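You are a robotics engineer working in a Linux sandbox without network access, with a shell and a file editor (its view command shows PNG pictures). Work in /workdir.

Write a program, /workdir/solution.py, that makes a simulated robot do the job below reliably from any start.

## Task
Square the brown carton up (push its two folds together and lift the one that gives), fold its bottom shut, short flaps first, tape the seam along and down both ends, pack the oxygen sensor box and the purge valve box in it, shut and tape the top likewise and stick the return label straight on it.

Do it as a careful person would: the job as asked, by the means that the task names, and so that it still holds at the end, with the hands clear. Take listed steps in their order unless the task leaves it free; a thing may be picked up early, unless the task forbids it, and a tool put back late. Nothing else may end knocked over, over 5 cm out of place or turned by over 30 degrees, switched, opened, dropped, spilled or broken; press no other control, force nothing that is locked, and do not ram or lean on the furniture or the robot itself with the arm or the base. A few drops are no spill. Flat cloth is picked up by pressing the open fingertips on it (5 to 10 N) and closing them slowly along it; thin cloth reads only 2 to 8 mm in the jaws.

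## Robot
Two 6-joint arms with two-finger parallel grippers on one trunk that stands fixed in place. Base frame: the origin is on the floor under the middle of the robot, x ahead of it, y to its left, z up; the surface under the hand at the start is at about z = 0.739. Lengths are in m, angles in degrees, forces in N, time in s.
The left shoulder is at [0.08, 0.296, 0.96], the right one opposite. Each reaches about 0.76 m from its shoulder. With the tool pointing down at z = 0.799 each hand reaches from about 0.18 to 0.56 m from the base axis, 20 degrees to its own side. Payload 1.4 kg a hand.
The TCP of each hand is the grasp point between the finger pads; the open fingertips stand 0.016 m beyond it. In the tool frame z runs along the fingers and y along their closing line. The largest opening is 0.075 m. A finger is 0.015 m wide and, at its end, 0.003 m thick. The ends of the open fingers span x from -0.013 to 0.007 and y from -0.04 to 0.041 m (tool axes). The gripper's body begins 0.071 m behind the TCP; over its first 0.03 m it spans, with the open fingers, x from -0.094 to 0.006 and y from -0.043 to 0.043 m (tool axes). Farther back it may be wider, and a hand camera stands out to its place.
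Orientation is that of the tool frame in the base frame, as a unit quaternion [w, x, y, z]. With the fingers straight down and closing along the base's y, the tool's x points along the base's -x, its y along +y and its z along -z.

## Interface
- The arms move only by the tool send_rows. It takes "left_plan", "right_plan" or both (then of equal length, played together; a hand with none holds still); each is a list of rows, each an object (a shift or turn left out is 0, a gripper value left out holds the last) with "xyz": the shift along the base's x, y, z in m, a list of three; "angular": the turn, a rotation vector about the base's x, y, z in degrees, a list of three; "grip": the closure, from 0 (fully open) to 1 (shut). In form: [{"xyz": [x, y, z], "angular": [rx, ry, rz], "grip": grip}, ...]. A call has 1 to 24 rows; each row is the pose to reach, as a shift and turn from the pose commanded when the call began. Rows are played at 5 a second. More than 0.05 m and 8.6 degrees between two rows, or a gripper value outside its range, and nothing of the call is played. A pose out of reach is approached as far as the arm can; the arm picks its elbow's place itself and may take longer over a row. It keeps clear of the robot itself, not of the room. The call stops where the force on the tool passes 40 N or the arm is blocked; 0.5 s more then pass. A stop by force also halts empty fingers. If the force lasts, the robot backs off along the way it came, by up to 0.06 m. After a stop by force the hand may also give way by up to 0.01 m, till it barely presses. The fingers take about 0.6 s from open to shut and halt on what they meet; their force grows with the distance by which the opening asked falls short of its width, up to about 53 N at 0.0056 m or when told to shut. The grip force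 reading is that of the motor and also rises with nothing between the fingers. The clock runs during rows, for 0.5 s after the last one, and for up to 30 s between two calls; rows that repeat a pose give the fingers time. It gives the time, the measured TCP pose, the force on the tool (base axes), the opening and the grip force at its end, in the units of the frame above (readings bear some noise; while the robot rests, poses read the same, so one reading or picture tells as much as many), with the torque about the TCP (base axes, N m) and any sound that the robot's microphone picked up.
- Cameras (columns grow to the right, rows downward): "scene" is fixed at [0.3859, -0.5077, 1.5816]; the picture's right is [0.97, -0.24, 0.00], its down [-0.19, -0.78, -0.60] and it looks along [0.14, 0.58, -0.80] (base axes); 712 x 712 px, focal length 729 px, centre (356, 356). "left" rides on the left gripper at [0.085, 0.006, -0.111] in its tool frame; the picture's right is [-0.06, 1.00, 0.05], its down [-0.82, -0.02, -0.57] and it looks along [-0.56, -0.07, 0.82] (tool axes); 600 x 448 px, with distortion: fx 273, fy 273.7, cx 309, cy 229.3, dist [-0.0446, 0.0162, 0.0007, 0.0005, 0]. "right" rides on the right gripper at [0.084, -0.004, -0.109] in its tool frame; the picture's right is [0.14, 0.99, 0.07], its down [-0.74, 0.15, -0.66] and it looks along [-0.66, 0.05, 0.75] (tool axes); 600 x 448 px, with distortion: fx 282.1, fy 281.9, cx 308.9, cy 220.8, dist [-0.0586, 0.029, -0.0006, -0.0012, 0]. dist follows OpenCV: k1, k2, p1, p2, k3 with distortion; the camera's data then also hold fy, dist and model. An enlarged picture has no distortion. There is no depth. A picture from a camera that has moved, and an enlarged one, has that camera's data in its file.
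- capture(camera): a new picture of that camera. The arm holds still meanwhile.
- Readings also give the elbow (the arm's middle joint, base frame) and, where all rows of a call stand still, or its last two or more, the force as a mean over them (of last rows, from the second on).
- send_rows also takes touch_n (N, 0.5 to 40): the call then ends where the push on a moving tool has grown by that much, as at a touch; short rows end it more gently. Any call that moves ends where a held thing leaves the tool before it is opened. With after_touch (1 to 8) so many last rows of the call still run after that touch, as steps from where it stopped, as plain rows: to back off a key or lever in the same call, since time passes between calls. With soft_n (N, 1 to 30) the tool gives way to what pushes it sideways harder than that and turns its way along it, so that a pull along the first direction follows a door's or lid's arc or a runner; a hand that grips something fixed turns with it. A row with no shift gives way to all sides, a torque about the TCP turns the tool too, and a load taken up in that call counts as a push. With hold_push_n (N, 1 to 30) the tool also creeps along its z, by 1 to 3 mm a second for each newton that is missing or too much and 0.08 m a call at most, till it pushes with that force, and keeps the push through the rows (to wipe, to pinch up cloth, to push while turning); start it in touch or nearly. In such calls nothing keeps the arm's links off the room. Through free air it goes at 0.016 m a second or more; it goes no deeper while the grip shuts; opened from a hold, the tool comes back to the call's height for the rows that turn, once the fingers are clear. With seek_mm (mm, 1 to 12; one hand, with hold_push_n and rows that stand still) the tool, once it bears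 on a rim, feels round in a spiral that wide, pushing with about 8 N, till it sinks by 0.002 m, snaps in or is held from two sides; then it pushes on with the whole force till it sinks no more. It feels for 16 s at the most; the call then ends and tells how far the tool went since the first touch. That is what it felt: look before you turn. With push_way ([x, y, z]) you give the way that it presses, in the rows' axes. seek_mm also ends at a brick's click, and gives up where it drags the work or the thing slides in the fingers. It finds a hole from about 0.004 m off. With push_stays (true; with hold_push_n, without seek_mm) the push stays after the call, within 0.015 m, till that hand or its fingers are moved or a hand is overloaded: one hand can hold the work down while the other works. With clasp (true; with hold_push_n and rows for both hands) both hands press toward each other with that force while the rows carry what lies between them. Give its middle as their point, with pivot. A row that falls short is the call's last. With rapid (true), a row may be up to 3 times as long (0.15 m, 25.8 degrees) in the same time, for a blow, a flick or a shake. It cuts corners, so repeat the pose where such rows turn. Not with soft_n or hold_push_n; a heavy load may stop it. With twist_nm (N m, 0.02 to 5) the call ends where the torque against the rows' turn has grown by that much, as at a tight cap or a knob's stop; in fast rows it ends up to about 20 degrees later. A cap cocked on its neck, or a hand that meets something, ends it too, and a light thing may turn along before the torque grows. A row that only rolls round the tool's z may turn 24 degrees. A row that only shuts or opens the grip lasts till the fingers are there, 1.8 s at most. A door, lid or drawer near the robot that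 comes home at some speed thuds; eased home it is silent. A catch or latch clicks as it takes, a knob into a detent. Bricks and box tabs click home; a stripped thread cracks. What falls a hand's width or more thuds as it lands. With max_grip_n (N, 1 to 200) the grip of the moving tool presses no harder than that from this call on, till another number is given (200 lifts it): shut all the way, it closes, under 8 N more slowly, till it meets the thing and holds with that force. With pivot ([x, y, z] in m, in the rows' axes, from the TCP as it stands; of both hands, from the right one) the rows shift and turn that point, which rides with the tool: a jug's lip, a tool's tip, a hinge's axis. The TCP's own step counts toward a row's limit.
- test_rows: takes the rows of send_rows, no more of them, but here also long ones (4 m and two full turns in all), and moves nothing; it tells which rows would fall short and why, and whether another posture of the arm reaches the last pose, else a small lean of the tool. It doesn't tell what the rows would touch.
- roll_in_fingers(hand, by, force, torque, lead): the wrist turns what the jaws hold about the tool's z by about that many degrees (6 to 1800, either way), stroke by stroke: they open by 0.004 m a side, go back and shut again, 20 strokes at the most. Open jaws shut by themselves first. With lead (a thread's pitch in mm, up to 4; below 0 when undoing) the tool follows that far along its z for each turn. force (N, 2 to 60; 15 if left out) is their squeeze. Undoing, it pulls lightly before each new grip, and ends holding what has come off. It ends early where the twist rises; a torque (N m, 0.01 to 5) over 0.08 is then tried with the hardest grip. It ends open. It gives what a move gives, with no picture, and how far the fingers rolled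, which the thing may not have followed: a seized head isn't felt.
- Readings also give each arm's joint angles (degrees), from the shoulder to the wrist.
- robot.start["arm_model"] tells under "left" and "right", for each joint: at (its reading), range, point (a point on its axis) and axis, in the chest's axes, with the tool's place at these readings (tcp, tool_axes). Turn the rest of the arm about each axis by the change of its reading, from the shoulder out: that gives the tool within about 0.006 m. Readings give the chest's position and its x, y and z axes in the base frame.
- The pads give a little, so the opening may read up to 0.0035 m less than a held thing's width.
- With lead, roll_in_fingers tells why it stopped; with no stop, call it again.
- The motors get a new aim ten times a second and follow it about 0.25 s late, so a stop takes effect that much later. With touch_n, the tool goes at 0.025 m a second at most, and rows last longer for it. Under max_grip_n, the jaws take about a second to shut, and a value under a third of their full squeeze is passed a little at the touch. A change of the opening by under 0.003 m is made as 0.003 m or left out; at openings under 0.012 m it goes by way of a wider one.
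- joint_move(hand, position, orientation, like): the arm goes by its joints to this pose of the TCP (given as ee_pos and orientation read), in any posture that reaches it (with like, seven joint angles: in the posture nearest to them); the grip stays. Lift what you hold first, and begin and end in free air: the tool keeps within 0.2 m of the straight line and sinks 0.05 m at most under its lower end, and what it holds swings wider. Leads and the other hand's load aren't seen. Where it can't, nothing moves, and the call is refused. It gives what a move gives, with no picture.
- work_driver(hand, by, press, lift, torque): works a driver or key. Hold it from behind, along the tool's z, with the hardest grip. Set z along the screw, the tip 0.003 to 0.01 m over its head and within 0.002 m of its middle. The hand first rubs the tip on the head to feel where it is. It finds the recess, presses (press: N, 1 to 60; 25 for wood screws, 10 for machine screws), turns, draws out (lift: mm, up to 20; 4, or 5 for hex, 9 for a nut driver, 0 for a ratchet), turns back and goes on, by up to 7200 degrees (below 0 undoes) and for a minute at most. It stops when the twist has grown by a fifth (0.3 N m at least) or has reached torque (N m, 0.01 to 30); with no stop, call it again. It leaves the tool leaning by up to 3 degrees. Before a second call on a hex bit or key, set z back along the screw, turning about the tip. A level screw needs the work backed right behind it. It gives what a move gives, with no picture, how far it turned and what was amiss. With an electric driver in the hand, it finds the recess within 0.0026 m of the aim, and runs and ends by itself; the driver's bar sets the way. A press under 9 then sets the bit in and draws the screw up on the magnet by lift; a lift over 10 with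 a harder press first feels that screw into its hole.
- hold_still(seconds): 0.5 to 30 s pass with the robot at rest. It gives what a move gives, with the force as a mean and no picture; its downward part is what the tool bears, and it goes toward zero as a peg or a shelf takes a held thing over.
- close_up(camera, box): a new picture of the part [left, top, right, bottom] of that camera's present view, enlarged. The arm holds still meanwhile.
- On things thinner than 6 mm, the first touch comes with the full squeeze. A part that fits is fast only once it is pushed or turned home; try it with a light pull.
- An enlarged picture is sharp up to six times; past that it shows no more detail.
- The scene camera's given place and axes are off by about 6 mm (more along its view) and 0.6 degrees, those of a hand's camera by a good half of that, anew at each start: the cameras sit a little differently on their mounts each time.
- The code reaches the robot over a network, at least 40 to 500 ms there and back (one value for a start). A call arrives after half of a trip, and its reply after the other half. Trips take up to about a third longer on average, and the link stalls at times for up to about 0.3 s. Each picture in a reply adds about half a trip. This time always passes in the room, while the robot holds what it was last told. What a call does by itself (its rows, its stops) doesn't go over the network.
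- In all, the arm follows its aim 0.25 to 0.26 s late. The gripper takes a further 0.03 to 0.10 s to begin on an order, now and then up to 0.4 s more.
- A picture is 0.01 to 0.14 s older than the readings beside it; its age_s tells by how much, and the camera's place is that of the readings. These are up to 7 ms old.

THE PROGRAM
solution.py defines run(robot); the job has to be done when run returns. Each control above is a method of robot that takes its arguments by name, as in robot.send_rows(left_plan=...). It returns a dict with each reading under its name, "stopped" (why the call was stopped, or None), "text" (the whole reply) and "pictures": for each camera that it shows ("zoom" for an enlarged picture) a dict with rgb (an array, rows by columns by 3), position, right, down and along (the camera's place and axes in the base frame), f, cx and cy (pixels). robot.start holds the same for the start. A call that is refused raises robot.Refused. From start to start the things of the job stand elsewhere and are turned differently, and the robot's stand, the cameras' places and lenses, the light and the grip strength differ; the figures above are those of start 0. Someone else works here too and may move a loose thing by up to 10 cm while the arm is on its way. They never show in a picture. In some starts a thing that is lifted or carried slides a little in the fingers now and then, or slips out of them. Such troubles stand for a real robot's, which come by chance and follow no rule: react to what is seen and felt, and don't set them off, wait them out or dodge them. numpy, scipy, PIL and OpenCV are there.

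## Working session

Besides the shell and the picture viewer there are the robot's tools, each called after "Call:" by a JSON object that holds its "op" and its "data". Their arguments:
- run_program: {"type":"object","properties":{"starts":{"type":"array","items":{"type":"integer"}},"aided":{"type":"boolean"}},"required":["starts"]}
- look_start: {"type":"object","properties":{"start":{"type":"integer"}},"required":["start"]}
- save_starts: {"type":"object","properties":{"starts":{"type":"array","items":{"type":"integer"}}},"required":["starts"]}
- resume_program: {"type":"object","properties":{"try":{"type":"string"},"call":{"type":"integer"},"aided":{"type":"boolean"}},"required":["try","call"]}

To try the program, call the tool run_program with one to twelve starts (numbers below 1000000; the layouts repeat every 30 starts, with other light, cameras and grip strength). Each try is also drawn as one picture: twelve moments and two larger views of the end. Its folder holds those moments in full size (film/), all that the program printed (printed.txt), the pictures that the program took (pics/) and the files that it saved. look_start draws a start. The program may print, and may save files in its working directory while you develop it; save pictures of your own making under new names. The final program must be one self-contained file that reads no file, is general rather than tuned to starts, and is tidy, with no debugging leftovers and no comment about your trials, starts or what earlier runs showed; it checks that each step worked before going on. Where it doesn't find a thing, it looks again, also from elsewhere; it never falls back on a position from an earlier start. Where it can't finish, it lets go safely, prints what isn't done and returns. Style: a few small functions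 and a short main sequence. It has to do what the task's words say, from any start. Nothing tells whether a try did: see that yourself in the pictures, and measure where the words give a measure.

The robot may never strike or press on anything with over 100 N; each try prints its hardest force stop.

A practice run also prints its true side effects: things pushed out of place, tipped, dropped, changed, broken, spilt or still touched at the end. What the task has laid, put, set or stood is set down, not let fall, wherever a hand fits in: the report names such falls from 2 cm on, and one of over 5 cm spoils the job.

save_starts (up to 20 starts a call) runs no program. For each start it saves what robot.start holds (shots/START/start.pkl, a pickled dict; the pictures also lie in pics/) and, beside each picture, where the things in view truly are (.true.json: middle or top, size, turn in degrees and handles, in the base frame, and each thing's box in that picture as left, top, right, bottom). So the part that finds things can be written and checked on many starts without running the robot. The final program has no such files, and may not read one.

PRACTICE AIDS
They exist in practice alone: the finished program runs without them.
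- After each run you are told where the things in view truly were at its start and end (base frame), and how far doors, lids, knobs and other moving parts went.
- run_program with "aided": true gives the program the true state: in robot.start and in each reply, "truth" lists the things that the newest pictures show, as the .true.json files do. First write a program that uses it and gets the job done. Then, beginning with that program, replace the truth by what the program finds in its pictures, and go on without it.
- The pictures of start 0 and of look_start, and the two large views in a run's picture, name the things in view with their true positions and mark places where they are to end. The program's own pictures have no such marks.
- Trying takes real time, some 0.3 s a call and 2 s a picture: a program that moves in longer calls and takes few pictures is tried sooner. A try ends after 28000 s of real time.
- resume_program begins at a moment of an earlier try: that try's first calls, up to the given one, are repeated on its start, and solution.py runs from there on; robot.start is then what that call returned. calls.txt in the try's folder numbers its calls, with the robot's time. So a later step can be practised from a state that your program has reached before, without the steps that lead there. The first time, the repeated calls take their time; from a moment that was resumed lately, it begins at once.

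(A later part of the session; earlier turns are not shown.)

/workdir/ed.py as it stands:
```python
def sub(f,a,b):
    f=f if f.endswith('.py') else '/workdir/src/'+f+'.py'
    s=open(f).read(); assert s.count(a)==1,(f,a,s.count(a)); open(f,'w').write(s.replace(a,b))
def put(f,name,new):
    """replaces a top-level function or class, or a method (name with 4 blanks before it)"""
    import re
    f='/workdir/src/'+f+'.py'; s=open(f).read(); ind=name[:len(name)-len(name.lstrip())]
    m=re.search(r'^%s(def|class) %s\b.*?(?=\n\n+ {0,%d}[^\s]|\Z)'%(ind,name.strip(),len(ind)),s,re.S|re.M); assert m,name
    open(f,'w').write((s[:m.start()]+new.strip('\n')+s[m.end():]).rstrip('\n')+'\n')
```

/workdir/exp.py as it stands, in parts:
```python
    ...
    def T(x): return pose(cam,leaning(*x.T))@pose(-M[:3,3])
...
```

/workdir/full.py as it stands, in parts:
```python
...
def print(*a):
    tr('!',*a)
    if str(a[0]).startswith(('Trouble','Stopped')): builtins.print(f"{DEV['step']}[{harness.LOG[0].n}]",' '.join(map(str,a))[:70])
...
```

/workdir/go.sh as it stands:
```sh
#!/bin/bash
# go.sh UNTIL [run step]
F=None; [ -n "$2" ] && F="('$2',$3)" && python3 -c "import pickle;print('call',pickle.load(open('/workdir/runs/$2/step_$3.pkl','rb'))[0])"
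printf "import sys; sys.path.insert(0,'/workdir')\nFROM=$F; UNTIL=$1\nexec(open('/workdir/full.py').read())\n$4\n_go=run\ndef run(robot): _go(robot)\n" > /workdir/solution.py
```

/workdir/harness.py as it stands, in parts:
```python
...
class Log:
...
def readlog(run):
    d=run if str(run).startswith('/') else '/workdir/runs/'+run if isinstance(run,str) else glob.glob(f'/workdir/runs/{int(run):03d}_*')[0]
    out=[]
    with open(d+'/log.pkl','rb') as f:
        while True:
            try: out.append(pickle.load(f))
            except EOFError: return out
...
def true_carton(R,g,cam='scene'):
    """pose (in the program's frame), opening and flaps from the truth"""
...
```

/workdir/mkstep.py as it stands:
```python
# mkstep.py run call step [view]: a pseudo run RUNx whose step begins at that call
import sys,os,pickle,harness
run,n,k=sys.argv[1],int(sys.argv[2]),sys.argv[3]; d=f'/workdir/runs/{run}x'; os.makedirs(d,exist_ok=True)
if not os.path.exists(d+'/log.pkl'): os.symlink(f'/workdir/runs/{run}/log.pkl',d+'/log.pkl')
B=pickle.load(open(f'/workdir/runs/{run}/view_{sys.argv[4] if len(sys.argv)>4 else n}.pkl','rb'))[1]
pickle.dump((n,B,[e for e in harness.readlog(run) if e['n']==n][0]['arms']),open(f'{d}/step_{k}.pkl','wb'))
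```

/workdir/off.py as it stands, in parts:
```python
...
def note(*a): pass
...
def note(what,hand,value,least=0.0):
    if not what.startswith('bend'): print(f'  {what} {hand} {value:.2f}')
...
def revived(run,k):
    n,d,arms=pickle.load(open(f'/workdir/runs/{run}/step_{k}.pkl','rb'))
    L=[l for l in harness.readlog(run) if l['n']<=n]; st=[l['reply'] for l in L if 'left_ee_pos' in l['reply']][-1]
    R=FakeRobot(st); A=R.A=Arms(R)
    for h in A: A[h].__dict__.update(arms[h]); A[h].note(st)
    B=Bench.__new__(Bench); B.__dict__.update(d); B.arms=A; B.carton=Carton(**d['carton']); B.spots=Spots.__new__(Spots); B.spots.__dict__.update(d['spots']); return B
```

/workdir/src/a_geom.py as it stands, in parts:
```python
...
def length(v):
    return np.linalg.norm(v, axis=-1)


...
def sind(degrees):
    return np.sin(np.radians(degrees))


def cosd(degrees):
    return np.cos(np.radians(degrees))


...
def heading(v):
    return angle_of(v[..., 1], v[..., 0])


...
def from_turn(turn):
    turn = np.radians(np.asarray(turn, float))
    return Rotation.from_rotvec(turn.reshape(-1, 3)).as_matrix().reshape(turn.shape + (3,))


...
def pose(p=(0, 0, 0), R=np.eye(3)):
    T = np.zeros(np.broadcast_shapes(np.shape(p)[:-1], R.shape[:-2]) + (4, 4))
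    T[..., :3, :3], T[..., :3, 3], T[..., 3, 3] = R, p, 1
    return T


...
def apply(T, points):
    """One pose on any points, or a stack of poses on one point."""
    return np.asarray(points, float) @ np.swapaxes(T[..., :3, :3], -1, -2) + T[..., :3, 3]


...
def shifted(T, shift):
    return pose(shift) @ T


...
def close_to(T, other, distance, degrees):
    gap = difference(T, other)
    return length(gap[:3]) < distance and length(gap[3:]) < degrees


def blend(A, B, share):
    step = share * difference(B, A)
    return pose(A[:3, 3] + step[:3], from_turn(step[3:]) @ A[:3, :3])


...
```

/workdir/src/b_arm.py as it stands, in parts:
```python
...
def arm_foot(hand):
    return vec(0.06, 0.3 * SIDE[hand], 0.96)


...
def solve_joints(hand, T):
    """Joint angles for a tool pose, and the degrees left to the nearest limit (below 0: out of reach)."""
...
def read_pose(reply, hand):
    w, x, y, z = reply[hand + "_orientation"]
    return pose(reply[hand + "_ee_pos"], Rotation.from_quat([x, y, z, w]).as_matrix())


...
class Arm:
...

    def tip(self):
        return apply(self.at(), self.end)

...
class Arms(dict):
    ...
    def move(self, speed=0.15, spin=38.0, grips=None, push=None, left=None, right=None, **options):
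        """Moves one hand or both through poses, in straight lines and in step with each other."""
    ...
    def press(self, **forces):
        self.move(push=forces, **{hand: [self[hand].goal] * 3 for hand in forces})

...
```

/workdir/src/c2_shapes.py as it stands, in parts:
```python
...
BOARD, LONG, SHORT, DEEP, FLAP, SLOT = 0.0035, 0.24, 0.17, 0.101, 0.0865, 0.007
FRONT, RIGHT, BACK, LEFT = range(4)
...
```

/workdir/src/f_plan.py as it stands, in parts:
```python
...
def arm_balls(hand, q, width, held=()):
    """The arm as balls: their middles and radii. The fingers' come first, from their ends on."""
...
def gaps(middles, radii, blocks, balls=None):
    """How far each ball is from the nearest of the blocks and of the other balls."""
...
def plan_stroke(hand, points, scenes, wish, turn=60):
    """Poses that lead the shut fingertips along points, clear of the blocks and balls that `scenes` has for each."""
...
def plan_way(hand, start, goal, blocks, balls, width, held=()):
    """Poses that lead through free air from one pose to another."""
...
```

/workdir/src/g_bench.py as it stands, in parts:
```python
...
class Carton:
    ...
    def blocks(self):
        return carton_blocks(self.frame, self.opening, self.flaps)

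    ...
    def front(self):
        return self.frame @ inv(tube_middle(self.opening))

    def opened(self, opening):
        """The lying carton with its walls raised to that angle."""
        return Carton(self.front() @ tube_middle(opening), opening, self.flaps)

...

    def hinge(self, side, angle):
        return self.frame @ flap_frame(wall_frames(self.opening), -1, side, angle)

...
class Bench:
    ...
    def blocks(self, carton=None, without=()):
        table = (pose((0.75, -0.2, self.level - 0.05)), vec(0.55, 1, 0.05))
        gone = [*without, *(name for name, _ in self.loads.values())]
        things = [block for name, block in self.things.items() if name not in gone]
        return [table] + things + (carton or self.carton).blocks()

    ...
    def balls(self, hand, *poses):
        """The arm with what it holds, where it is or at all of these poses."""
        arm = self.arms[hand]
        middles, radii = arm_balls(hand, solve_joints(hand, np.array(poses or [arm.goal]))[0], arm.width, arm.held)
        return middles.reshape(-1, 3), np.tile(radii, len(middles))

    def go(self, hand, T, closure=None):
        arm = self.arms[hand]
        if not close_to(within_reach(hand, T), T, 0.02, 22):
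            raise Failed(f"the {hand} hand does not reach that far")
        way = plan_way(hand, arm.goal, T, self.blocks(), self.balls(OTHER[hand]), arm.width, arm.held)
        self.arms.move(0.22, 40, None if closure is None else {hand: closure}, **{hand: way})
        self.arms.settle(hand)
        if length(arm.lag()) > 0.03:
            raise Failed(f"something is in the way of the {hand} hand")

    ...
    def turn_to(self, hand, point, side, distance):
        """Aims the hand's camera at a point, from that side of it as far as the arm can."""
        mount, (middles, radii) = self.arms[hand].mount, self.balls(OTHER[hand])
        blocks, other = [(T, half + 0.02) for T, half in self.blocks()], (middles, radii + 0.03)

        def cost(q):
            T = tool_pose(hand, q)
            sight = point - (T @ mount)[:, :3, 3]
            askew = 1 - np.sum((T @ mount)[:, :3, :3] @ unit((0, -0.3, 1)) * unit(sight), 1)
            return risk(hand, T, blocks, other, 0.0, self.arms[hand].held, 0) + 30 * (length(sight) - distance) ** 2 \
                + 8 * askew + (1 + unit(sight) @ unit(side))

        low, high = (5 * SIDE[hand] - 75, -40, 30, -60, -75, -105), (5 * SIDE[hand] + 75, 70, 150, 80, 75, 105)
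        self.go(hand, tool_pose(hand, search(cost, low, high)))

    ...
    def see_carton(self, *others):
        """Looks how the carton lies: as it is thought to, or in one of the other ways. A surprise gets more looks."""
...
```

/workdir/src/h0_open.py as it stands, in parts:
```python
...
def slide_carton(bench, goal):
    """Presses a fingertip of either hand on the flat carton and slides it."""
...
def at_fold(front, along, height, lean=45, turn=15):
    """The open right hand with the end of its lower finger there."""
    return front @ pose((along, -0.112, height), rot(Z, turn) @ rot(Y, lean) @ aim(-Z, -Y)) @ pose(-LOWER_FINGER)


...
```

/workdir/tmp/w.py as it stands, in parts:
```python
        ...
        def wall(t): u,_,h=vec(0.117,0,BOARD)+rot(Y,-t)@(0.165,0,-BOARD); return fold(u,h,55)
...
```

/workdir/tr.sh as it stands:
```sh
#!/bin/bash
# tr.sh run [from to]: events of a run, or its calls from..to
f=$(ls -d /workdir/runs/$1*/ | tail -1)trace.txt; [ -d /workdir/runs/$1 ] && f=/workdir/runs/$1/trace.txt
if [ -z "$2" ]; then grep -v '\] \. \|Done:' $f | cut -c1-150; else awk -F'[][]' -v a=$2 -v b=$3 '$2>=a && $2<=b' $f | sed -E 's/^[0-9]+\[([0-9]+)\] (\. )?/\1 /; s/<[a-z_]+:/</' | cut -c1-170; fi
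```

```bash
cd /workdir && cat src/h0_open.py; ./tr.sh 147_start66 | cut -c1-170 | head -50
```

```text
# ---------------------------------------------------- squaring the carton up

LOWER_FINGER, FINGER_CORNER = FINGER_END - 0.025 * Y, FINGER_END + 0.007 * X


def slide_carton(bench, goal):
    """Presses a fingertip of either hand on the flat carton and slides it."""
    arms, paths, beside, down = bench.arms, {}, None, dict(left=-5 * Z, right=-5 * Z)
    frames = [blend(bench.carton.frame, goal, share) for share in np.linspace(0, 1, 4)]
    for hand in HANDS:
        points = [apply(frame, (-0.13 * SIDE[hand], -0.01, 0.003)) for frame in frames]
        paths[hand] = plan_stroke(hand, points, [(bench.blocks(), beside)] * 4, lambda T, k: 1 + T[:, 2, 2], 25)
        beside = bench.balls(hand, *paths[hand])
    for hand in HANDS:
        bench.go(hand, shifted(paths[hand][0], 0.03 * Z), 1)
    arms.move(0.05, **{hand: paths[hand][0] for hand in HANDS})
    arms.press(**down)
    arms.move(0.06, 20, push=down, **paths)
    ends = {hand: path[-1] for hand, path in paths.items()}
    for _ in range(2):
        lags = {hand: (apply(T, FINGER_END) - arms[hand].tip()) * (1, 1, 0) for hand, T in ends.items()}
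        arms.move(0.06, push=down, **{hand: shifted(arms[hand].goal, lag) for hand, lag in lags.items()})
    arms.move(0.06, **ends)
    arms.move(**{hand: shifted(T, 0.04 * Z) for hand, T in ends.items()})
    bench.carton = bench.carton.moved(goal)
    bench.see_carton()


def on_ledge(front, across, height, lean=30):
    """The shut left hand with the corner of its fingers there."""
    axes = rot(X, lean) @ rot(Y, -26) @ rot(Z, 6) @ aim(-Z, -X)
    return front @ pose((0.03, across, height), axes) @ pose(-FINGER_CORNER)


def at_fold(front, along, height, lean=45, turn=15):
    """The open right hand with the end of its lower finger there."""
    return front @ pose((along, -0.112, height), rot(Z, turn) @ rot(Y, lean) @ aim(-Z, -Y)) @ pose(-LOWER_FINGER)


def on_wall(front, angle):
    along, _, height = vec(0.117, 0, BOARD) + rot(Y, -angle) @ (0.158, 0, -BOARD)
    return at_fold(front, along, height, np.interp(angle, (45, 90), (45, 55)), np.interp(angle, (90, 135), (15, 25)))


def opening_risk(bench, front):
    """0 where the hands have room to square the carton up, and the left one has the table under it."""
    poses = dict(left=[on_ledge(front, -0.152, 0, 16), on_ledge(front, -0.135, 0)],
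                 right=[at_fold(front, 0.305, 0.03), *(on_wall(front, angle) for angle in (0, 20, 45))])
    return np.maximum(0, 3 - bench.inside(apply(front, (0.03, -0.14, 0))) / 0.012) ** 2 \
        + sum(risk(hand, bench.arms[hand].as_read(T), [], margin=0.01) for hand in HANDS for T in poses[hand])


def hold_ledge(bench):
    """Presses the left fingertip on the strip by which the lower flap juts out; gives the table's felt height."""
    arms, front = bench.arms, bench.carton.front()
    bench.go("left", on_ledge(front, -0.152, 0.03, 16), 1)
    arms.move(0.05, left=on_ledge(front, -0.152, -0.004, 16))
    arms.press(left=-5 * Z)
    front[2, 3] = arms["left"].tip()[2]
    arms.move(left=[on_ledge(front, -0.15, height, 16) for height in (0.02, 0.02, 0.0085)])
    arms.move(0.03, left=on_ledge(front, -0.124, 0.0085, 16))
    arms.move(0.005, 15, push=dict(left=front[:3, :3] @ (0, 1, -8)), left=on_ledge(front, -0.124, 0.005, 16))
    arms.move(0.005, 15, push=dict(left=front[:3, :3] @ (0, 2, -12)), left=on_ledge(front, -0.124, 0.005))
    arms.press(left=front[:3, :3] @ (0, 2, -18))
    return front[2, 3]


def raise_walls(bench):
    """Holds the lower layer down by the ledge of its flap, pushes the right fold at the left one and lifts it, and
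    holds it well past upright until the creases have set, so that the carton springs back to square."""
    arms, front, first = bench.arms, bench.carton.front(), bench.carton.opening
    arms["left"].carry(end=FINGER_CORNER)
    arms["right"].carry(end=LOWER_FINGER)
    table = hold_ledge(bench)
    bench.go("right", at_fold(front, 0.305, 0.03), 1 / 3)
    arms.move(0.04, push=dict(right=-1.5 * Z), right=at_fold(front, 0.303, 0.002))
    arms.move(0.03, push=dict(right=-1.5 * Z - 3.5 * front[:3, 0]), right=at_fold(front, 0.285, 0.002))
    for angles in ((5,), (10, 20, 30, 45)):
        if abs(arms["left"].tip()[2] - table - 0.003) > 0.002:
            raise Failed("the finger is not on the flap")
        arms.move(0.04, push=dict(right=-3 * front[:3, 0] * (first < 10)),
                  right=[at_fold(front, 0.115 + SHORT * cosd(a), SHORT * sind(a) - 0.004) for a in angles])
    arms.move(0.12, right=[on_wall(front, angle) for angle in range(50, 141, 6)])
    arms.robot.hold_still(seconds=9)
    arms.move(0.12, right=[on_wall(front, angle) for angle in range(135, 40, -10)])
    for arm in arms.values():
        arm.carry()
    bench.carton = bench.carton.opened(90)
    arms.move(left=on_ledge(front, -0.126, 0.006))
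    arms.move(0.08, grips=dict(right=1), left=on_ledge(front, -0.145, 0.04), right=arms["right"].goal)


def square_up(bench):
    bench.see_carton()
    for slack in (0.012, 0.015, 0.02):
        if bench.carton.opening < 10 and not close_to(bench.carton.frame, bench.spots.flat, slack, 300 * slack):
            slide_carton(bench, bench.spots.flat)
    raise_walls(bench)
    bench.see_carton(*(bench.carton.opened(angle) for angle in (2, 25, 55)))
    if bench.carton.opening < 82:
        raise Failed("the carton did not stay open")
0[24] calibrated [-0.  4. -2.] [0.  0.  0.5]
0[24] found green 0.91 green off 2 -1 0, -0 tilt 0
0[24] found blue 0.94 blue off 2 1 1, -0 tilt 0
0[24] found label 0.97 label off 1 0 -1, 0 tilt 0
0[24] found gun 0.68 gun off 0 -2 0, -1 tilt 0
0[24] cost choose_spot [ 0.49 -0.34  0.04] 0.51
0[24] STEP setting the boxes aside
0[26] found green 0.88 green off 2 0 -1, -0 tilt 0
0[37] found blue 0.81 blue off 2 2 0, -0 tilt 0
1[46] STEP laying the tape gun ready
1[48] found gun 0.82 gun off 12 0 -4, 0 tilt 0
1[50] found gun 0.85 gun off 16 0 -6, 0 tilt 0
2[58] STEP squaring the carton up
2[63] seen 0.97 off 0 0 0, 0 0 0 op 2 fl 0 0 0 0 / 2 fl 0 0 0 0
2[77] seen 0.98 off 0 0 0, 0 0 0 op 2 fl 0 0 0 0 / 2 fl 0 0 0 0
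2[87] ! [87] STOPPED stopped in row 17 (right hand): the arm was blocked (arm near the robot's body); the commanded pose is now the measured one
2[87] ! Trouble: stopped in row 17 (right hand): the arm was blocked (arm near the robot's body)
2[91] ! clamp r 1mm 13deg
2[95] ! clamp r 1mm 13deg
2[102] seen 0.95 off 0 0 0, 0 0 0 op 2 fl 0 0 0 -1 / 2 fl 0 0 0 0
2[106] seen 0.98 off 0 0 0, 0 0 0 op 2 fl 0 0 0 -1 / 2 fl 0 0 0 0
2[120] seen 0.94 off 0 0 0, 0 0 0 op 2 fl 0 0 0 -1 / 2 fl 0 0 0 0
2[142] ! [142] STOPPED stopped in row 17 (right hand): the held thing left the tool; the commanded pose is now the measured one
2[142] ! Trouble: stopped in row 17 (right hand): the held thing left the tool
2[146] ! clamp r 1mm 10deg
2[147] cost way<withdraw left 0/20  spare 0  1.57
2[150] ! clamp r 1mm 9deg
2[168] seen 0.63 off 3 2 -2, 0 0 0 op 60 fl 1 -1 0 0 / 63 fl 11 0 0 0
2[173] seen 0.86 off 1 0 1, 0 0 0 op 60 fl 1 -1 0 0 / 60 fl 1 0 0 0
2[173] cost way<hold_ledge left 10/11  spare 4  0.92
2[177] ! clamp l 1mm 9deg
2[178] ! clamp l 0mm 9deg
2[179] ! clamp l 0mm 9deg
2[181] ! clamp r 1mm 12deg
2[181] cost way<raise_walls right 19/20  spare 4 cam-trunk -22 5.01
2[183] ! [183] right hand out of reach, approached as far as the arm can row 12 (row 12: the arm would meet the robot's body; short by 0.017 m and 4.0
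2[183] ! Trouble: out of reach
2[184] ! [184] right hand out of reach, approached as far as the arm can row 4 (row 4: the arm would meet the robot's body; short by 0.004 m and 1.0 d
2[188] ! [188] right hand out of reach, approached as far as the arm can row 1 (row 1: the arm would meet the robot's body; short by 0.025 m and 1.0 d
2[204] seen 0.96 off 0 1 1, 0 0 0 op 26 fl 0 -1 -1 -2 / 25 fl 1 0 0 0
2[208] seen 0.95 off 0 1 1, 0 0 0 op 26 fl 0 -1 -1 -2 / 26 fl 1 0 0 0
2[208] ! clamp l 0mm 9deg
2[208] cost way<hold_ledge left 9/10  spare 2  1.23
2[209] ! clamp l 1mm 10deg
2[210] ! clamp l 1mm 10deg
2[211] ! clamp l 1mm 10deg
2[212] ! clamp l 1mm 11deg
2[213] ! clamp l 1mm 15deg
2[214] ! clamp l 1mm 12deg
2[216] ! clamp r 1mm 16deg
```

```bash
cd /workdir && ./tr.sh 147_start66 84 91 | cut -c1-130; ./tr.sh 147_start66 130 150 | cut -c1-140; python3 - <<'E'
exec(open('/workdir/off.py').read())
B=revived('147_start66',2); print('flat',B.spots.flat[:3,3],heading(B.spots.flat[:3,0]))
L={l['n']:l for l in harness.readlog('147_start66')}
for n in (86,87,141,142):
    r=L[n]['reply']; T=read_pose(r,'right'); q=solve_joints('right',T)[0]; m,rad=arm_balls('right',q,r['right_grip_width']); g=gaps(m,rad,TRUNK); sh=length(m-arm_foot('right')-0.03*Z)-rad-0.08
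    print(n,T[:3,3],q.round(),r['right_grip_width'],r['right_grasp_force'],'trunk',g.argmin(),g.min().round(3),m[g.argmin()],'sh',sh[:HAND_BALLS].min().round(3),len(L[n]['args']['right_plan']) if 'right_plan' in L[n]['args'] else 0)
print(B.arms['right'].zero,B.arms['right'].stand[:3,3])
E
```

```text
84 hold_ledge:64<76 off 5 -3 0, 0 0 -2 op 2 fl 0 0 0 0 | -3 3 -1 F -2 3 8 ; 1 1 -1 F 1 -1 0 
85 hold_ledge:65<76 off 5 -3 0, 0 0 -2 op 2 fl 0 0 0 0 | 0 4 -1 F -1 -2 12 ; 1 1 -1 F 1 -2 -1 
86 hold_ledge:66<76 off 5 -3 0, 0 0 -2 op 2 fl 0 0 0 0 | -1 5 -2 F -2 2 19 ; 1 1 -1 F 1 -1 -2 
87 ! [87] STOPPED stopped in row 17 (right hand): the arm was blocked (arm near the robot's body); the commanded pose is now the m
87 go:144<77 off 7 -5 0, 0 0 -2 op 2 fl 0 0 0 0 | 3 -2 5 F 0 0 -1 ; -48 32 60 F 0 -1 0 
87 ! Trouble: stopped in row 17 (right hand): the arm was blocked (arm near the robot's body)
88 let_go:35 off 7 -5 0, 0 0 -2 op 2 fl 0 0 0 0 | 0 0 0 F 2 -5 -2 ; 0 0 0 F 0 0 0 
89 let_go:43 off 23 -14 0, 0 0 -4 op 2 fl 0 0 0 -1 | 5 -2 4 F 1 -2 -2 ; 0 0 0 F -1 0 0 
90 let_go:45 off 23 -14 0, 0 0 -4 op 2 fl 0 0 0 -1 | 0 -1 0 F 0 0 -1 ; 0 0 0 F 1 0 0 
91 let_go:43 off 23 -14 0, 0 0 -4 op 2 fl 0 0 0 -1 | 0 -1 0 F -1 0 -2 ; 1 0 0 F 0 0 0 
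91 ! clamp r 1mm 13deg
130 go:144<77 off 6 -3 0, 0 0 -2 op 2 fl 0 0 0 0 | -1 5 -3 F -2 -1 18 ; -2 -5 3 F -1 2 1 
131 go:144<77 off 6 -3 0, 0 0 -2 op 2 fl 0 0 0 0 | -1 5 -3 F -3 0 18 ; 0 0 1 F 0 -1 -1 
132 raise_walls:78<100 off 6 -3 0, 0 0 -2 op 2 fl 0 0 0 0 | -1 5 -3 F -2 1 19 ; 0 -2 -2 F -2 1 1 
133 raise_walls:79<100 off 6 -3 0, 0 0 -1 op 2 fl 0 0 0 0 | -1 5 -3 F -2 0 17 ; -1 0 1 F -2 -8 1 
134 raise_walls:83<100 off 6 -3 4, 0 0 -1 op 4 fl 0 0 0 0 | -1 5 -3 F 0 0 17 ; -2 0 0 F -2 -2 -1 
135 raise_walls:83<100 off 16 19 56, 0 0 -1 op 44 fl 0 1 1 0 | -1 5 -3 F -1 0 18 ; -2 -2 1 F -2 -5 0 
136 raise_walls:85<100 off 63 131 59, -1 -2 -1 op 135 fl 2 0 1 0 | -1 5 -3 F -2 0 19 ; -2 2 10 F 0 -3 5 
137 raise_walls:86<100 off 63 131 59, -1 -2 -1 op 135 fl 2 0 1 0 | -1 5 -3 F -1 1 18 ; -2 2 10 F 0 -1 4 
138 raise_walls:87<100 off 16 21 59, 0 -1 -1 op 46 fl 1 -2 1 0 | -1 5 -3 F -2 1 18 ; -4 2 6 F 0 -2 3 
139 raise_walls:91<100 off -16 -58 -23, 0 0 -1 op 46 fl 1 -2 1 0 | 1 2 -2 F 1 -2 -2 ; -4 2 6 F 0 0 3 
140 raise_walls:92<100 off -13 -49 -16, 0 -1 -1 op 52 fl 1 -2 1 0 | 1 0 1 F 2 -5 -1 ; -1 2 2 F 0 2 1 
141 go:144<170 off -13 -49 -16, 0 -1 -1 op 52 fl 1 -2 2 0 | 3 0 -1 F -1 0 -3 ; -1 2 2 F 0 0 0 
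142 ! [142] STOPPED stopped in row 17 (right hand): the held thing left the tool; the commanded pose is now the measured one
142 go:144<170 off 36 -63 -9, 0 0 -49 op 62 fl 1 -1 0 0 | 2 0 -1 F 0 0 -1 ; -28 -2 -42 F 1 -2 -1 
142 ! Trouble: stopped in row 17 (right hand): the held thing left the tool
143 let_go:35 off 36 -63 -9, 0 0 -49 op 62 fl 1 -1 0 0 | 0 1 0 F 0 2 -2 ; 0 0 1 F -1 0 -2 
144 let_go:43 off 36 -63 -9, 0 0 -49 op 62 fl 1 -1 0 0 | 0 1 1 F -1 0 -1 ; 0 0 1 F 0 1 -1 
145 let_go:45 off 36 -63 -9, 0 0 -49 op 62 fl 1 -1 0 0 | 0 -1 9 F 2 -5 2 ; 0 0 1 F 1 1 -1 
146 let_go:43 off 36 -63 -9, 0 0 -49 op 62 fl 1 -1 0 0 | 0 -1 9 F 1 0 1 ; 0 0 1 F -2 0 -1 
146 ! clamp r 1mm 10deg
147 let_go:45 off 36 -63 -9, 0 0 -49 op 62 fl 1 -1 0 0 | 0 -1 9 F 1 -2 2 ; 4 -1 -2 F 1 -1 0 
147 cost way<withdraw left 0/20  spare 0  1.57
148 go:144<155 off 36 -63 -9, 0 0 -49 op 62 fl 1 -1 0 0 | 70 -66 11 F 2 -1 2 ; 4 -1 -2 F 1 0 0 
149 go:144<155 off 36 -63 -9, 0 0 -49 op 62 fl 1 -1 0 0 | 0 0 -1 F -1 -1 -3 ; 4 -1 -2 F 1 1 -1 
150 go:145<155 off 36 -63 -9, 0 0 -49 op 62 fl 1 -1 0 0 | 0 0 0 F -1 -1 -2 ; 4 -1 -2 F 1 0 -1 
150 ! clamp r 1mm 9deg
flat [ 0.405 -0.288  0.739] -112.97723236734132
86 [ 0.298 -0.43   0.939] [-64.  24. 119.  73. -53.  60.] 0.0 38.5 trunk 30 0.052 [ 0.201 -0.476  0.915] sh 0.134 0
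87 [ 0.196 -0.427  0.856] [-66.  37. 112.  74. -28.  -7.] 0.0498 0.1 trunk 2 0.009 [ 0.17  -0.431  0.845] sh 0.075 24
141 [ 0.25  -0.371  0.887] [-42.  23. 115.  74. -36. -43.] 0.0058 50.4 trunk 40 0.034 [ 0.152 -0.444  0.971] sh 0.07 0
142 [ 0.328 -0.336  0.995] [-40.  11. 111.  75. -49.  37.] 0.0 38.5 trunk 49 0.108 [ 0.093 -0.328  1.078] sh 0.141 24
[ 0.766  0.122  0.111 -1.509  0.845  1.117] [ 0.019 -0.001 -0.011]
```

```bash
cd /workdir && cat > tmp/a.py <<'E'
exec(open('/workdir/off.py').read())
import sys,re,glob,os
for d in sorted(glob.glob('/workdir/runs/147_start*')+glob.glob('/workdir/runs/138_start*')):
    run=os.path.basename(d)
    calls=[int(m.group(1)) for l in open(d+'/trace.txt') for m in [re.match(r'2\[(\d+)\] \. raise_walls:(85|87)',l)] if m][:2]
    if run=='147_start66': calls+=[140,141]
    class R: pass
    R.truth={}; out=[]
    for l in harness.readlog(run):
        r=l['reply']; harness.Log.note(R,r); R.mem=l['mem']
        if l['n'] in calls:
            c=Carton(*harness.true_carton(R,globals(),None))
            arm=Arm.__new__(Arm); arm.__dict__.update(l['arms']['right']); arm.note(r); p=apply(arm.at(),FINGER_END-arm.width/2*Y)
            T,half=min([c.blocks()[k] for k in (3,9)],key=lambda b:length(b[0][:3,3]-p))
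            out+=['op %d'%c.opening,(1000*apply(inv(T),p)).round(1)]
            if len(out)==2: out+=[(T[:3,2]@arm.at()[:3,:3]).round(2)]
        if l['n']>calls[-1]: break
    print(run[-2:],*out)
print(half)
E
python3 tmp/a.py
```

```text
61 op 135 [  72.1 -120.3    4.6] [-0.31 -0.2   0.93] op 92 [  18.7 -115.2 -116.5]
63 op 135 [  70.3 -114.9    2.1] [-0.31 -0.18  0.93] op 92 [  15.8 -114.4 -112.4]
64 op 135 [  72.1 -121.     1.9] [-0.31 -0.2   0.93] op 92 [  18.6 -116.  -116.3]
65 op 135 [  71.7 -118.     3.2] [-0.3  -0.21  0.93] op 92 [  20.5 -114.7 -115.6]
69 op 135 [  70.9 -117.9    1.1] [-0.31 -0.2   0.93] op 92 [  19.6 -112.9 -118. ]
70 op 135 [  71.4 -122.6    3.1] [-0.31 -0.2   0.93] op 92 [  19.1 -117.5 -113.8]
71 op 135 [  71.9 -122.8    3.3] [-0.31 -0.2   0.93] op 92 [  19.1 -117.2 -114.1]
73 op 135 [  72.1 -117.6    3.9] [-0.31 -0.2   0.93] op 92 [  19.2 -114.9 -114.5]
62 op 135 [  70.6 -121.     1.3] [-0.31 -0.19  0.93] op 92 [  19.6 -114.6 -114.3]
66 op 135 [  83.  -119.2    3.9] [-0.35 -0.24  0.91] op 46 [  76.7 -118.2   -0.1] op 52 [  77.2 -119.     0.6] op 52 [  77.1 -119.1    0.7]
67 op 135 [  71.9 -115.8    4. ] [-0.3  -0.2   0.93] op 92 [  18.8 -111.8 -117.3]
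68 op 135 [  70.8 -120.2    5.1] [-0.32 -0.2   0.92] op 92 [  20.3 -111.5 -117.3]
72 op 135 [  70.9 -119.1    3.7] [-0.31 -0.2   0.93] op 92 [  18.7 -114.4 -116.3]
75 op 135 [  72.3 -115.9    4.4] [-0.31 -0.21  0.93] op 92 [  19.4 -111.2 -115.7]
76 op 135 [  72.  -121.2    1.9] [-0.31 -0.2   0.93] op 92 [  17.8 -116.8 -114.5]
78 op 135 [  70.9 -119.5    5.4] [-0.32 -0.21  0.93] op 92 [  17.3 -115.6 -117.5]
79 op 135 [  72.8 -120.2    4.9] [-0.31 -0.2   0.93] op 92 [  19.6 -115.  -115. ]
[0.085 0.051 0.002]
```

```bash
cd /workdir && sed -i 's/raise_walls:(85|87)/raise_walls:(83)/; s/if run==.147_start66.: calls+=\[140,141\]/pass/' tmp/a.py && python3 tmp/a.py | cut -c1-110; grep -n "def carton_blocks" -B22 -A14 src/c2_shapes.py | grep -n -i "slot\|half\|FLAP" | head
```

```text
61 op 5 [  78.5 -113.3   -8.1] [-0.02  0.78 -0.63] op 45 [  74.6 -115.6   -2.2]
63 op 3 [  78.8 -110.8   -5.7] [-0.02  0.75 -0.66] op 45 [  72.7 -112.7   -1.4]
64 op 5 [  79.4 -114.8   -8.5] [-0.03  0.77 -0.63] op 45 [  75.8 -114.7   -3.4]
65 op 5 [  80.6 -114.3   -7.2] [-0.02  0.77 -0.64] op 44 [  76.3 -115.8   -3. ]
69 op 4 [  79.5 -112.3   -6.7] [-0.02  0.77 -0.64] op 44 [  77.  -112.9   -2.6]
70 op 4 [  78.5 -115.2   -7.3] [-0.03  0.77 -0.64] op 44 [  76.5 -115.4   -1.7]
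71 op 5 [  78.5 -116.4   -8. ] [-0.03  0.78 -0.63] op 45 [  74.8 -117.3   -2.1]
73 op 5 [  78.4 -116.2   -9.1] [-0.02  0.77 -0.63] op 45 [  74.7 -117.1   -2.7]
62 op 4 [  79.2 -114.9   -8.6] [-0.02  0.77 -0.64] op 45 [  74.9 -114.9   -2.9]
66 op 4 [  83.1 -115.2   -4.8] [-0.02  0.75 -0.66] op 43 [  80.7 -116.5   -0.1]
67 op 5 [  78.9 -113.4  -10.3] [-0.02  0.78 -0.63] op 45 [  74.8 -114.7   -3.8]
68 op 5 [  78.9 -107.8   -7.3] [-0.03  0.77 -0.64] op 44 [  75.9 -107.9   -1.4]
72 op 4 [  79.5 -115.4   -7.9] [-0.02  0.77 -0.64] op 44 [  75.9 -116.8   -1.8]
75 op 4 [  79.6 -108.9   -6.1] [-0.02  0.77 -0.64] op 44 [  77.1 -109.9   -0.6]
76 op 4 [  80.7 -117.    -8.4] [-0.01  0.76 -0.65] op 45 [  77.2 -118.1   -3.4]
78 op 5 [  78.8 -111.9   -8.4] [-0.03  0.78 -0.63] op 44 [  74.6 -113.7   -2.9]
79 op 5 [  79.1 -114.7   -8.4] [-0.02  0.77 -0.63] op 44 [  75.2 -116.    -2.8]
[0.085 0.051 0.002]
18:30-def flap_frame(walls, end, side, angle):
19:31-    """On a flap's crease: x along it, y as on its wall while it is unfolded, z inwards."""
23:35:def carton_blocks(frame, opening, flaps=np.zeros(8)):
27:39-        for end, angle in ((-1, flaps[side]), (1, flaps[4 + side])):
28:40-            blocks.append((frame @ flap_frame(walls, end, side, angle) @ pose(end * FLAP / 2 * Y),
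29:41-                           vec(span - SLOT, FLAP, BOARD) / 2))
```

```bash
cd /workdir && cat > tmp/a.py <<'E'
exec(open('/workdir/off.py').read())
import glob,os,re
# least clearance to the trunk of all ordered rows, per run
for d in sorted(glob.glob('/workdir/runs/147_start*')+glob.glob('/workdir/runs/13[78]_start*')):
    run=os.path.basename(d); L=harness.readlog(run); res=[]; prev=None
    who={int(m.group(2)):m.group(1)+':'+m.group(3) for l in open(d+'/trace.txt') for m in [re.match(r'(\d+)\[(\d+)\] \. (\S+)',l)] if m}
    for l in L:
        if l['name']=='send_rows' and l['arms']:
            for h in HANDS:
                rows=l['args'].get(h+'_plan')
                if rows:
                    end=l['arms'][h]['told']; a=rows[-1]; O=pose(end[:3,3]-a['xyz'],from_turn(np.array(a['angular'])).T@end[:3,:3])
                    T=np.array([pose(O[:3,3]+r['xyz'],from_turn(np.array(r['angular']))@O[:3,:3]) for r in rows])
                    g=gaps(*arm_balls(h,solve_joints(h,T)[0],l['reply'][h+'_grip_width']),TRUNK)[:,:45]
                    res.append((int(1000*g.min()),h[0],who.get(l['n'],'')))
    print(run[-2:],*[(1000*L[-1]['arms'][h]['stand'][:3,3]).round().astype(int) for h in HANDS],*sorted(res)[:2])
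E
python3 tmp/a.py | tr -d "'"
```

```text
30 [15  0 -9] [15  0 -9] (-2, r, 10:roll:181<tape_seam:209) (10, l, 11:lead_carton:42<shift_carton:48)
32 [11  3 -6] [11  3 -6] (-16, r, 10:roll:181<tape_seam:209) (0, r, 10:roll:181<tape_seam:210)
37 [ 20   5 -11] [ 20   5 -11] (-3, r, 7:crease:55<pack:93) (-1, r, 7:crease:59<pack:93)
38 [13  1 -6] [13  1 -6] (-7, r, 10:roll:181<tape_seam:209) (8, l, 6:go:142<stand_on_end:90)
41 [ 22  -2 -16] [ 22  -2 -16] (8, r, 10:roll:181<tape_seam:209) (23, r, 10:roll:181<tape_seam:210)
44 [ 30   2 -13] [ 30   2 -13] (1, r, 10:roll:181<tape_seam:209) (11, l, 6:go:142<lead_carton:32)
47 [ 18   3 -11] [ 18   3 -11] (4, r, 7:crease:55<pack:93) (6, r, 7:crease:59<pack:93)
60 [ 19   2 -11] [ 19   2 -11] (-1, r, 10:roll:181<tape_seam:209) (16, l, 6:go:142<lead_carton:32)
61 [ 24  -5 -15] [ 24  -5 -15] (4, r, 10:roll:184<tape_seam:212) (5, l, 2:hold_ledge:66<raise_walls:76)
63 [16 -6 -9] [16 -6 -9] (17, l, 2:raise_walls:92<square_up:100) (19, r, 2:raise_walls:83<square_up:100)
64 [16  1 -9] [16  1 -9] (-13, r, 10:roll:184<tape_seam:212) (3, r, 10:roll:184<tape_seam:213)
65 [12  1 -8] [12  1 -8] (0, r, 10:roll:184<tape_seam:212) (18, l, 6:go:144<lead_carton:32)
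69 [ 17  -1 -12] [ 17  -1 -12] (-2, r, 7:crease:56<pack:101) (0, r, 7:crease:60<pack:101)
70 [13  2 -7] [13  2 -7] (-4, r, 7:crease:56<pack:101) (-1, r, 7:crease:60<pack:101)
71 [ 20  -2 -15] [ 20  -2 -15] (7, r, 10:roll:184<tape_seam:212) (20, l, 6:go:144<lead_carton:32)
73 [ 19  -2 -13] [ 19  -2 -13] (1, r, 10:roll:184<tape_seam:212) (14, r, 10:roll:184<tape_seam:213)
62 [11  0 -6] [11  0 -6] (-10, r, 10:roll:184<tape_seam:212) (5, r, 10:roll:184<tape_seam:214)
66 [ 19  -1 -11] [ 19  -1 -11] (-47, r, 2:go:144<raise_walls:77) (-47, r, 2:let_go:35)
67 [ 24   3 -14] [ 24   3 -14] (-2, r, 7:crease:56<pack:101) (0, r, 7:crease:60<pack:101)
68 [ 9  0 -4] [ 9  0 -4] (-4, r, 10:roll:184<tape_seam:212) (8, r, 10:roll:184<tape_seam:214)
72 [ 18  -2 -11] [ 18  -2 -11] (-1, r, 7:crease:56<pack:101) (1, r, 7:crease:60<pack:101)
75 [ 19  -8 -12] [ 19  -8 -12] (7, r, 10:roll:184<tape_seam:212) (15, r, 10:roll:184<tape_seam:214)
76 [14  3 -7] [14  3 -7] (2, r, 10:roll:184<tape_seam:212) (9, l, 6:go:144<lead_carton:50)
78 [ 18   1 -10] [ 18   1 -10] (-4, r, 10:roll:184<tape_seam:212) (7, l, 6:go:144<lead_carton:50)
79 [ 18  -3 -12] [ 18  -3 -12] (5, r, 10:roll:184<tape_seam:212) (19, l, 6:go:144<lead_carton:50)
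```

```bash
cd /workdir && python3 - <<'E'
from ed import *
sub('g_bench','''        way = plan_way(hand, arm.goal, T, self.blocks(), self.balls(OTHER[hand]), arm.width, arm.held)
''','''        width = arm.width if closure is None else max(arm.width, 0.075 * (1 - closure))
        way = plan_way(hand, arm.goal, T, self.blocks() + arm.trunk(), self.balls(OTHER[hand]), width, arm.held)
''')
sub('g_bench','''        blocks, other = [(T, half + 0.02) for T, half in self.blocks()], (middles, radii + 0.03)
''','''        blocks, other = [(T, half + 0.02) for T, half in self.blocks() + TRUNK], (middles, radii + 0.03)
''')
sub('b_arm','''    def tip(self):
''','''    def trunk(self):
        return [(self.stand @ T, half) for T, half in TRUNK]

    def tip(self):
''')
sub('h0_open','''        arms.move(0.04, push=dict(right=-3 * front[:3, 0] * (first < 10)),
                  right=[at_fold(front, 0.115 + SHORT * cosd(a), SHORT * sind(a) - 0.004) for a in angles])
''','''        push = dict(right=-3 * front[:3, 0] * (first < 10))
        arms.move(0.04, push=push, right=[under_fold(front, angle) for angle in angles])
''')
sub('h0_open','''def on_wall(front, angle):
''','''def under_fold(front, angle):
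    radius = SHORT - angle / 5000
    return at_fold(front, 0.115 + radius * cosd(angle), radius * sind(angle) - 0.004)


def on_wall(front, angle):
''')
put('h0_open','slide_carton','''def slide_carton(bench, goal):
    """Presses the carton flat with a fingertip of either hand and slides it."""
    arms, carton, paths, beside, down = bench.arms, bench.carton, {}, None, dict(left=-5 * Z, right=-5 * Z)
    stages = [carton.opened(angle) for angle in np.arange(carton.opening, 10, -20)]
    stages += [Carton(blend(carton.opened(2).frame, goal, share)) for share in np.linspace(0, 1, 4)]
    for hand, side in zip(HANDS, (LEFT, BACK)):
        walls = np.array([stage.wall(side) for stage in stages])
        points = apply(walls @ inv(walls[-1]) @ goal, (-0.13 * SIDE[hand], -0.01, 0.003))
        scenes = [(bench.blocks(stage), beside) for stage in stages]
        paths[hand] = plan_stroke(hand, points, scenes, lambda T, k: 1 + T[:, 2, 2], 25)
        beside = bench.balls(hand, *paths[hand])
    for hand in HANDS:
        bench.go(hand, shifted(paths[hand][0], 0.03 * Z), 1)
    arms.move(0.05, **{hand: paths[hand][0] for hand in HANDS})
    arms.press(**down)
    arms.move(0.06, 20, push=down, **paths)
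    ends = {hand: path[-1] for hand, path in paths.items()}
    for _ in range(2):
        lags = {hand: (apply(T, FINGER_END) - arms[hand].tip()) * (1, 1, 0) for hand, T in ends.items()}
        arms.move(0.06, push=down, **{hand: shifted(arms[hand].goal, lag) for hand, lag in lags.items()})
    arms.move(0.06, **ends)
    bench.carton = stages[-1].opened(min(carton.opening, 25))
    arms.move(**{hand: shifted(T, (0.034 + SHORT * sind(bench.carton.opening)) * Z) for hand, T in ends.items()})
    bench.see_carton()
''')
sub('h0_open','''    for slack in (0.012, 0.015, 0.02):
        if bench.carton.opening < 10 and not close_to(bench.carton.frame, bench.spots.flat, slack, 300 * slack):
''','''    for slack in (0.012, 0.015, 0.02) if bench.carton.opening < 10 else (0.025, 0.025):
        if not close_to(bench.carton.opened(2).frame, bench.spots.flat, slack, 300 * slack):
''')
sub('g_bench','''    def hinge(self, side, angle):
''','''    def wall(self, side):
        return self.blocks()[3 * side][0]

    def hinge(self, side, angle):
''')
E
sed -n 12,42p src/c2_shapes.py; python3 mkstep.py 147_start66 168 2 168 && ./go.sh 4 147_start66x 2
```

```text
            (pose((0.037, 0.031, -0.023)), vec(0.026, 0.01, 0.0005))]
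LABEL_WHITE = [(pose(-0.0105 * X), vec(0.0485, 0.038, 0.0002))]


def tube_middle(opening):
    """The carton's frame, from its front wall's outside: x along that wall, y away from the working end, z inwards."""
    return pose(BOARD * Z + SHORT / 2 * vec(cosd(opening), 0, sind(opening)))


def wall_frames(opening):
    """The middle of each wall in the carton's frame: x along the wall, y along the tube, z inwards."""
    rise = SHORT * vec(cosd(opening), 0, sind(opening))
    a, b = (-LONG * X - rise) / 2, (LONG * X - rise) / 2
    creases = (a, b, b + rise, a + rise, a)
    return [pose((creases[k] + creases[k + 1]) / 2, rot(-Y, angle)) @ pose(-BOARD / 2 * Z)
            for k, angle in enumerate((0, opening, 180, 180 + opening))]


def flap_frame(walls, end, side, angle):
    """On a flap's crease: x along it, y as on its wall while it is unfolded, z inwards."""
    return walls[side] @ pose(end * (DEEP / 2 - BOARD * (side % 2)) * Y, rot(X, end * angle))


def carton_blocks(frame, opening, flaps=np.zeros(8)):
    walls, blocks = wall_frames(opening), []
    for side, span in enumerate((LONG, SHORT, LONG, SHORT)):
        blocks.append((frame @ walls[side], vec(span, DEEP, BOARD) / 2))
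        for end, angle in ((-1, flaps[side]), (1, flaps[4 + side])):
            blocks.append((frame @ flap_frame(walls, end, side, angle) @ pose(end * FLAP / 2 * Y),
                           vec(span - SLOT, FLAP, BOARD) / 2))
    return blocks
call 168
```

Call:
{"op": "resume_program", "data": {"try": "147_start66", "call": 168, "aided": true}}

```text
start 66: the program ran to its end; ended at 588 s after 84 calls; force stops 0; side effects: none; picture: runs/148_start66/film.png
truly, at the start (base frame, m): brown carton middle [0.445, -0.18, 0.737], turned -89.0 degrees; oxygen sensor box middle [0.47, 0.035, 0.752], turned 164.0 degrees; brown carton inside top [0.401, -0.181, 0.823], turned -89.0 degrees; purge valve box middle [0.451, 0.14, 0.755], turned 26.0 degrees; return label middle [0.641, 0.036, 0.81], turned -82.0 degrees; brown carton left bottom flap middle [0.355, -0.147, 0.744], turned to 0.0 degrees (shut 90.0, open 0.0); brown carton front bottom flap middle [0.352, -0.182, 0.737], turned to 0.0 degrees (shut 90.0, open 0.0); brown carton left wall middle [0.444, -0.145, 0.744], turned to 2.0 degrees (shut 90.0, open 0.0); brown carton back bottom flap middle [0.356, -0.352, 0.746], turned to 0.0 degrees (shut 90.0, open 0.0); brown carton right bottom flap middle [0.361, -0.387, 0.74], turned to -0.0 degrees (shut 90.0, open 0.0); brown carton back wall middle [0.45, -0.35, 0.746], turned to 178.0 degrees (shut 90.0, open 0.0); brown carton left top flap middle [0.534, -0.143, 0.744], turned to 0.0 degrees (shut 90.0, open 0.0); brown carton right wall middle [0.451, -0.385, 0.74], turned to 2.0 degrees (shut 90.0, open 0.0); brown carton front top flap middle [0.539, -0.178, 0.737], turned to 0.0 degrees (shut 90.0, open 0.0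); label feeder middle [0.667, 0.04, 0.772], turned -82.0 degrees; brown carton back top flap middle [0.543, -0.347, 0.746], turned to 0.0 degrees (shut 90.0, open 0.0)
truly, at the end (base frame, m): brown carton middle [0.349, -0.143, 0.871], turned -53.0 degrees; brown carton inside top [0.418, -0.091, 0.916], turned -53.0 degrees; return label middle [0.641, 0.036, 0.81], turned -82.0 degrees; brown carton front bottom flap middle [0.349, -0.143, 0.965], turned to -0.0 degrees (shut 90.0, open 0.0); brown carton right bottom flap middle [0.495, -0.195, 0.961], turned to 1.5 degrees (shut 90.0, open 0.0); brown carton right wall middle [0.496, -0.196, 0.871], turned to 84.1 degrees (shut 90.0, open 0.0); brown carton front top flap middle [0.349, -0.143, 0.778], turned to 1.0 degrees (shut 90.0, open 0.0); brown carton right top flap middle [0.496, -0.196, 0.781], turned to 0.1 degrees (shut 90.0, open 0.0); red tape gun middle [0.417, -0.643, 0.764], turned 25.0 degrees; brown carton back bottom flap middle [0.498, -0.054, 0.965], turned to -0.1 degrees (shut 90.0, open 0.0); brown carton left bottom flap middle [0.351, -0.001, 0.961], turned to 0.2 degrees (shut 90.0, open 0.0); brown carton back wall middle [0.498, -0.054, 0.871], turned to 95.9 degrees (shut 90.0, open 0.0); brown carton left wall middle [0.351, -0.001, 0.871], turned to 84.1 degrees (shut 90.0, open 0.0)
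truly, parts that move: brown carton left bottom flap turns from 90 (shut) to 0 (open) degrees: 0 at the start, -0.8 to 0.3 on the way, 0.2 at the end; brown carton front bottom flap turns from 90 (shut) to 0 (open) degrees: 0 at the start, -0.2 to 2.5 on the way, -0 at the end; brown carton left wall turns from 90 (shut) to 0 (open) degrees: 2 at the start, 2 to 135 on the way, 84.1 at the end; brown carton back bottom flap turns from 90 (shut) to 0 (open) degrees: 0 at the start, -4 to 2.6 on the way, -0.1 at the end; brown carton right bottom flap turns from 90 (shut) to 0 (open) degrees: -0 at the start, -2.5 to 2.4 on the way, 1.5 at the end; brown carton back wall turns from 90 (shut) to 0 (open) degrees: 178 at the start, 45 to 178 on the way, 95.9 at the end; brown carton left top flap turns from 90 (shut) to 0 (open) degrees: 0 at the start, 0 to 0.9 on the way, 0.1 at the end; brown carton right wall turns from 90 (shut) to 0 (open) degrees: 2 at the start, 2 to 135 on the way, 84.1 at the end
calls 252 208 s real
```

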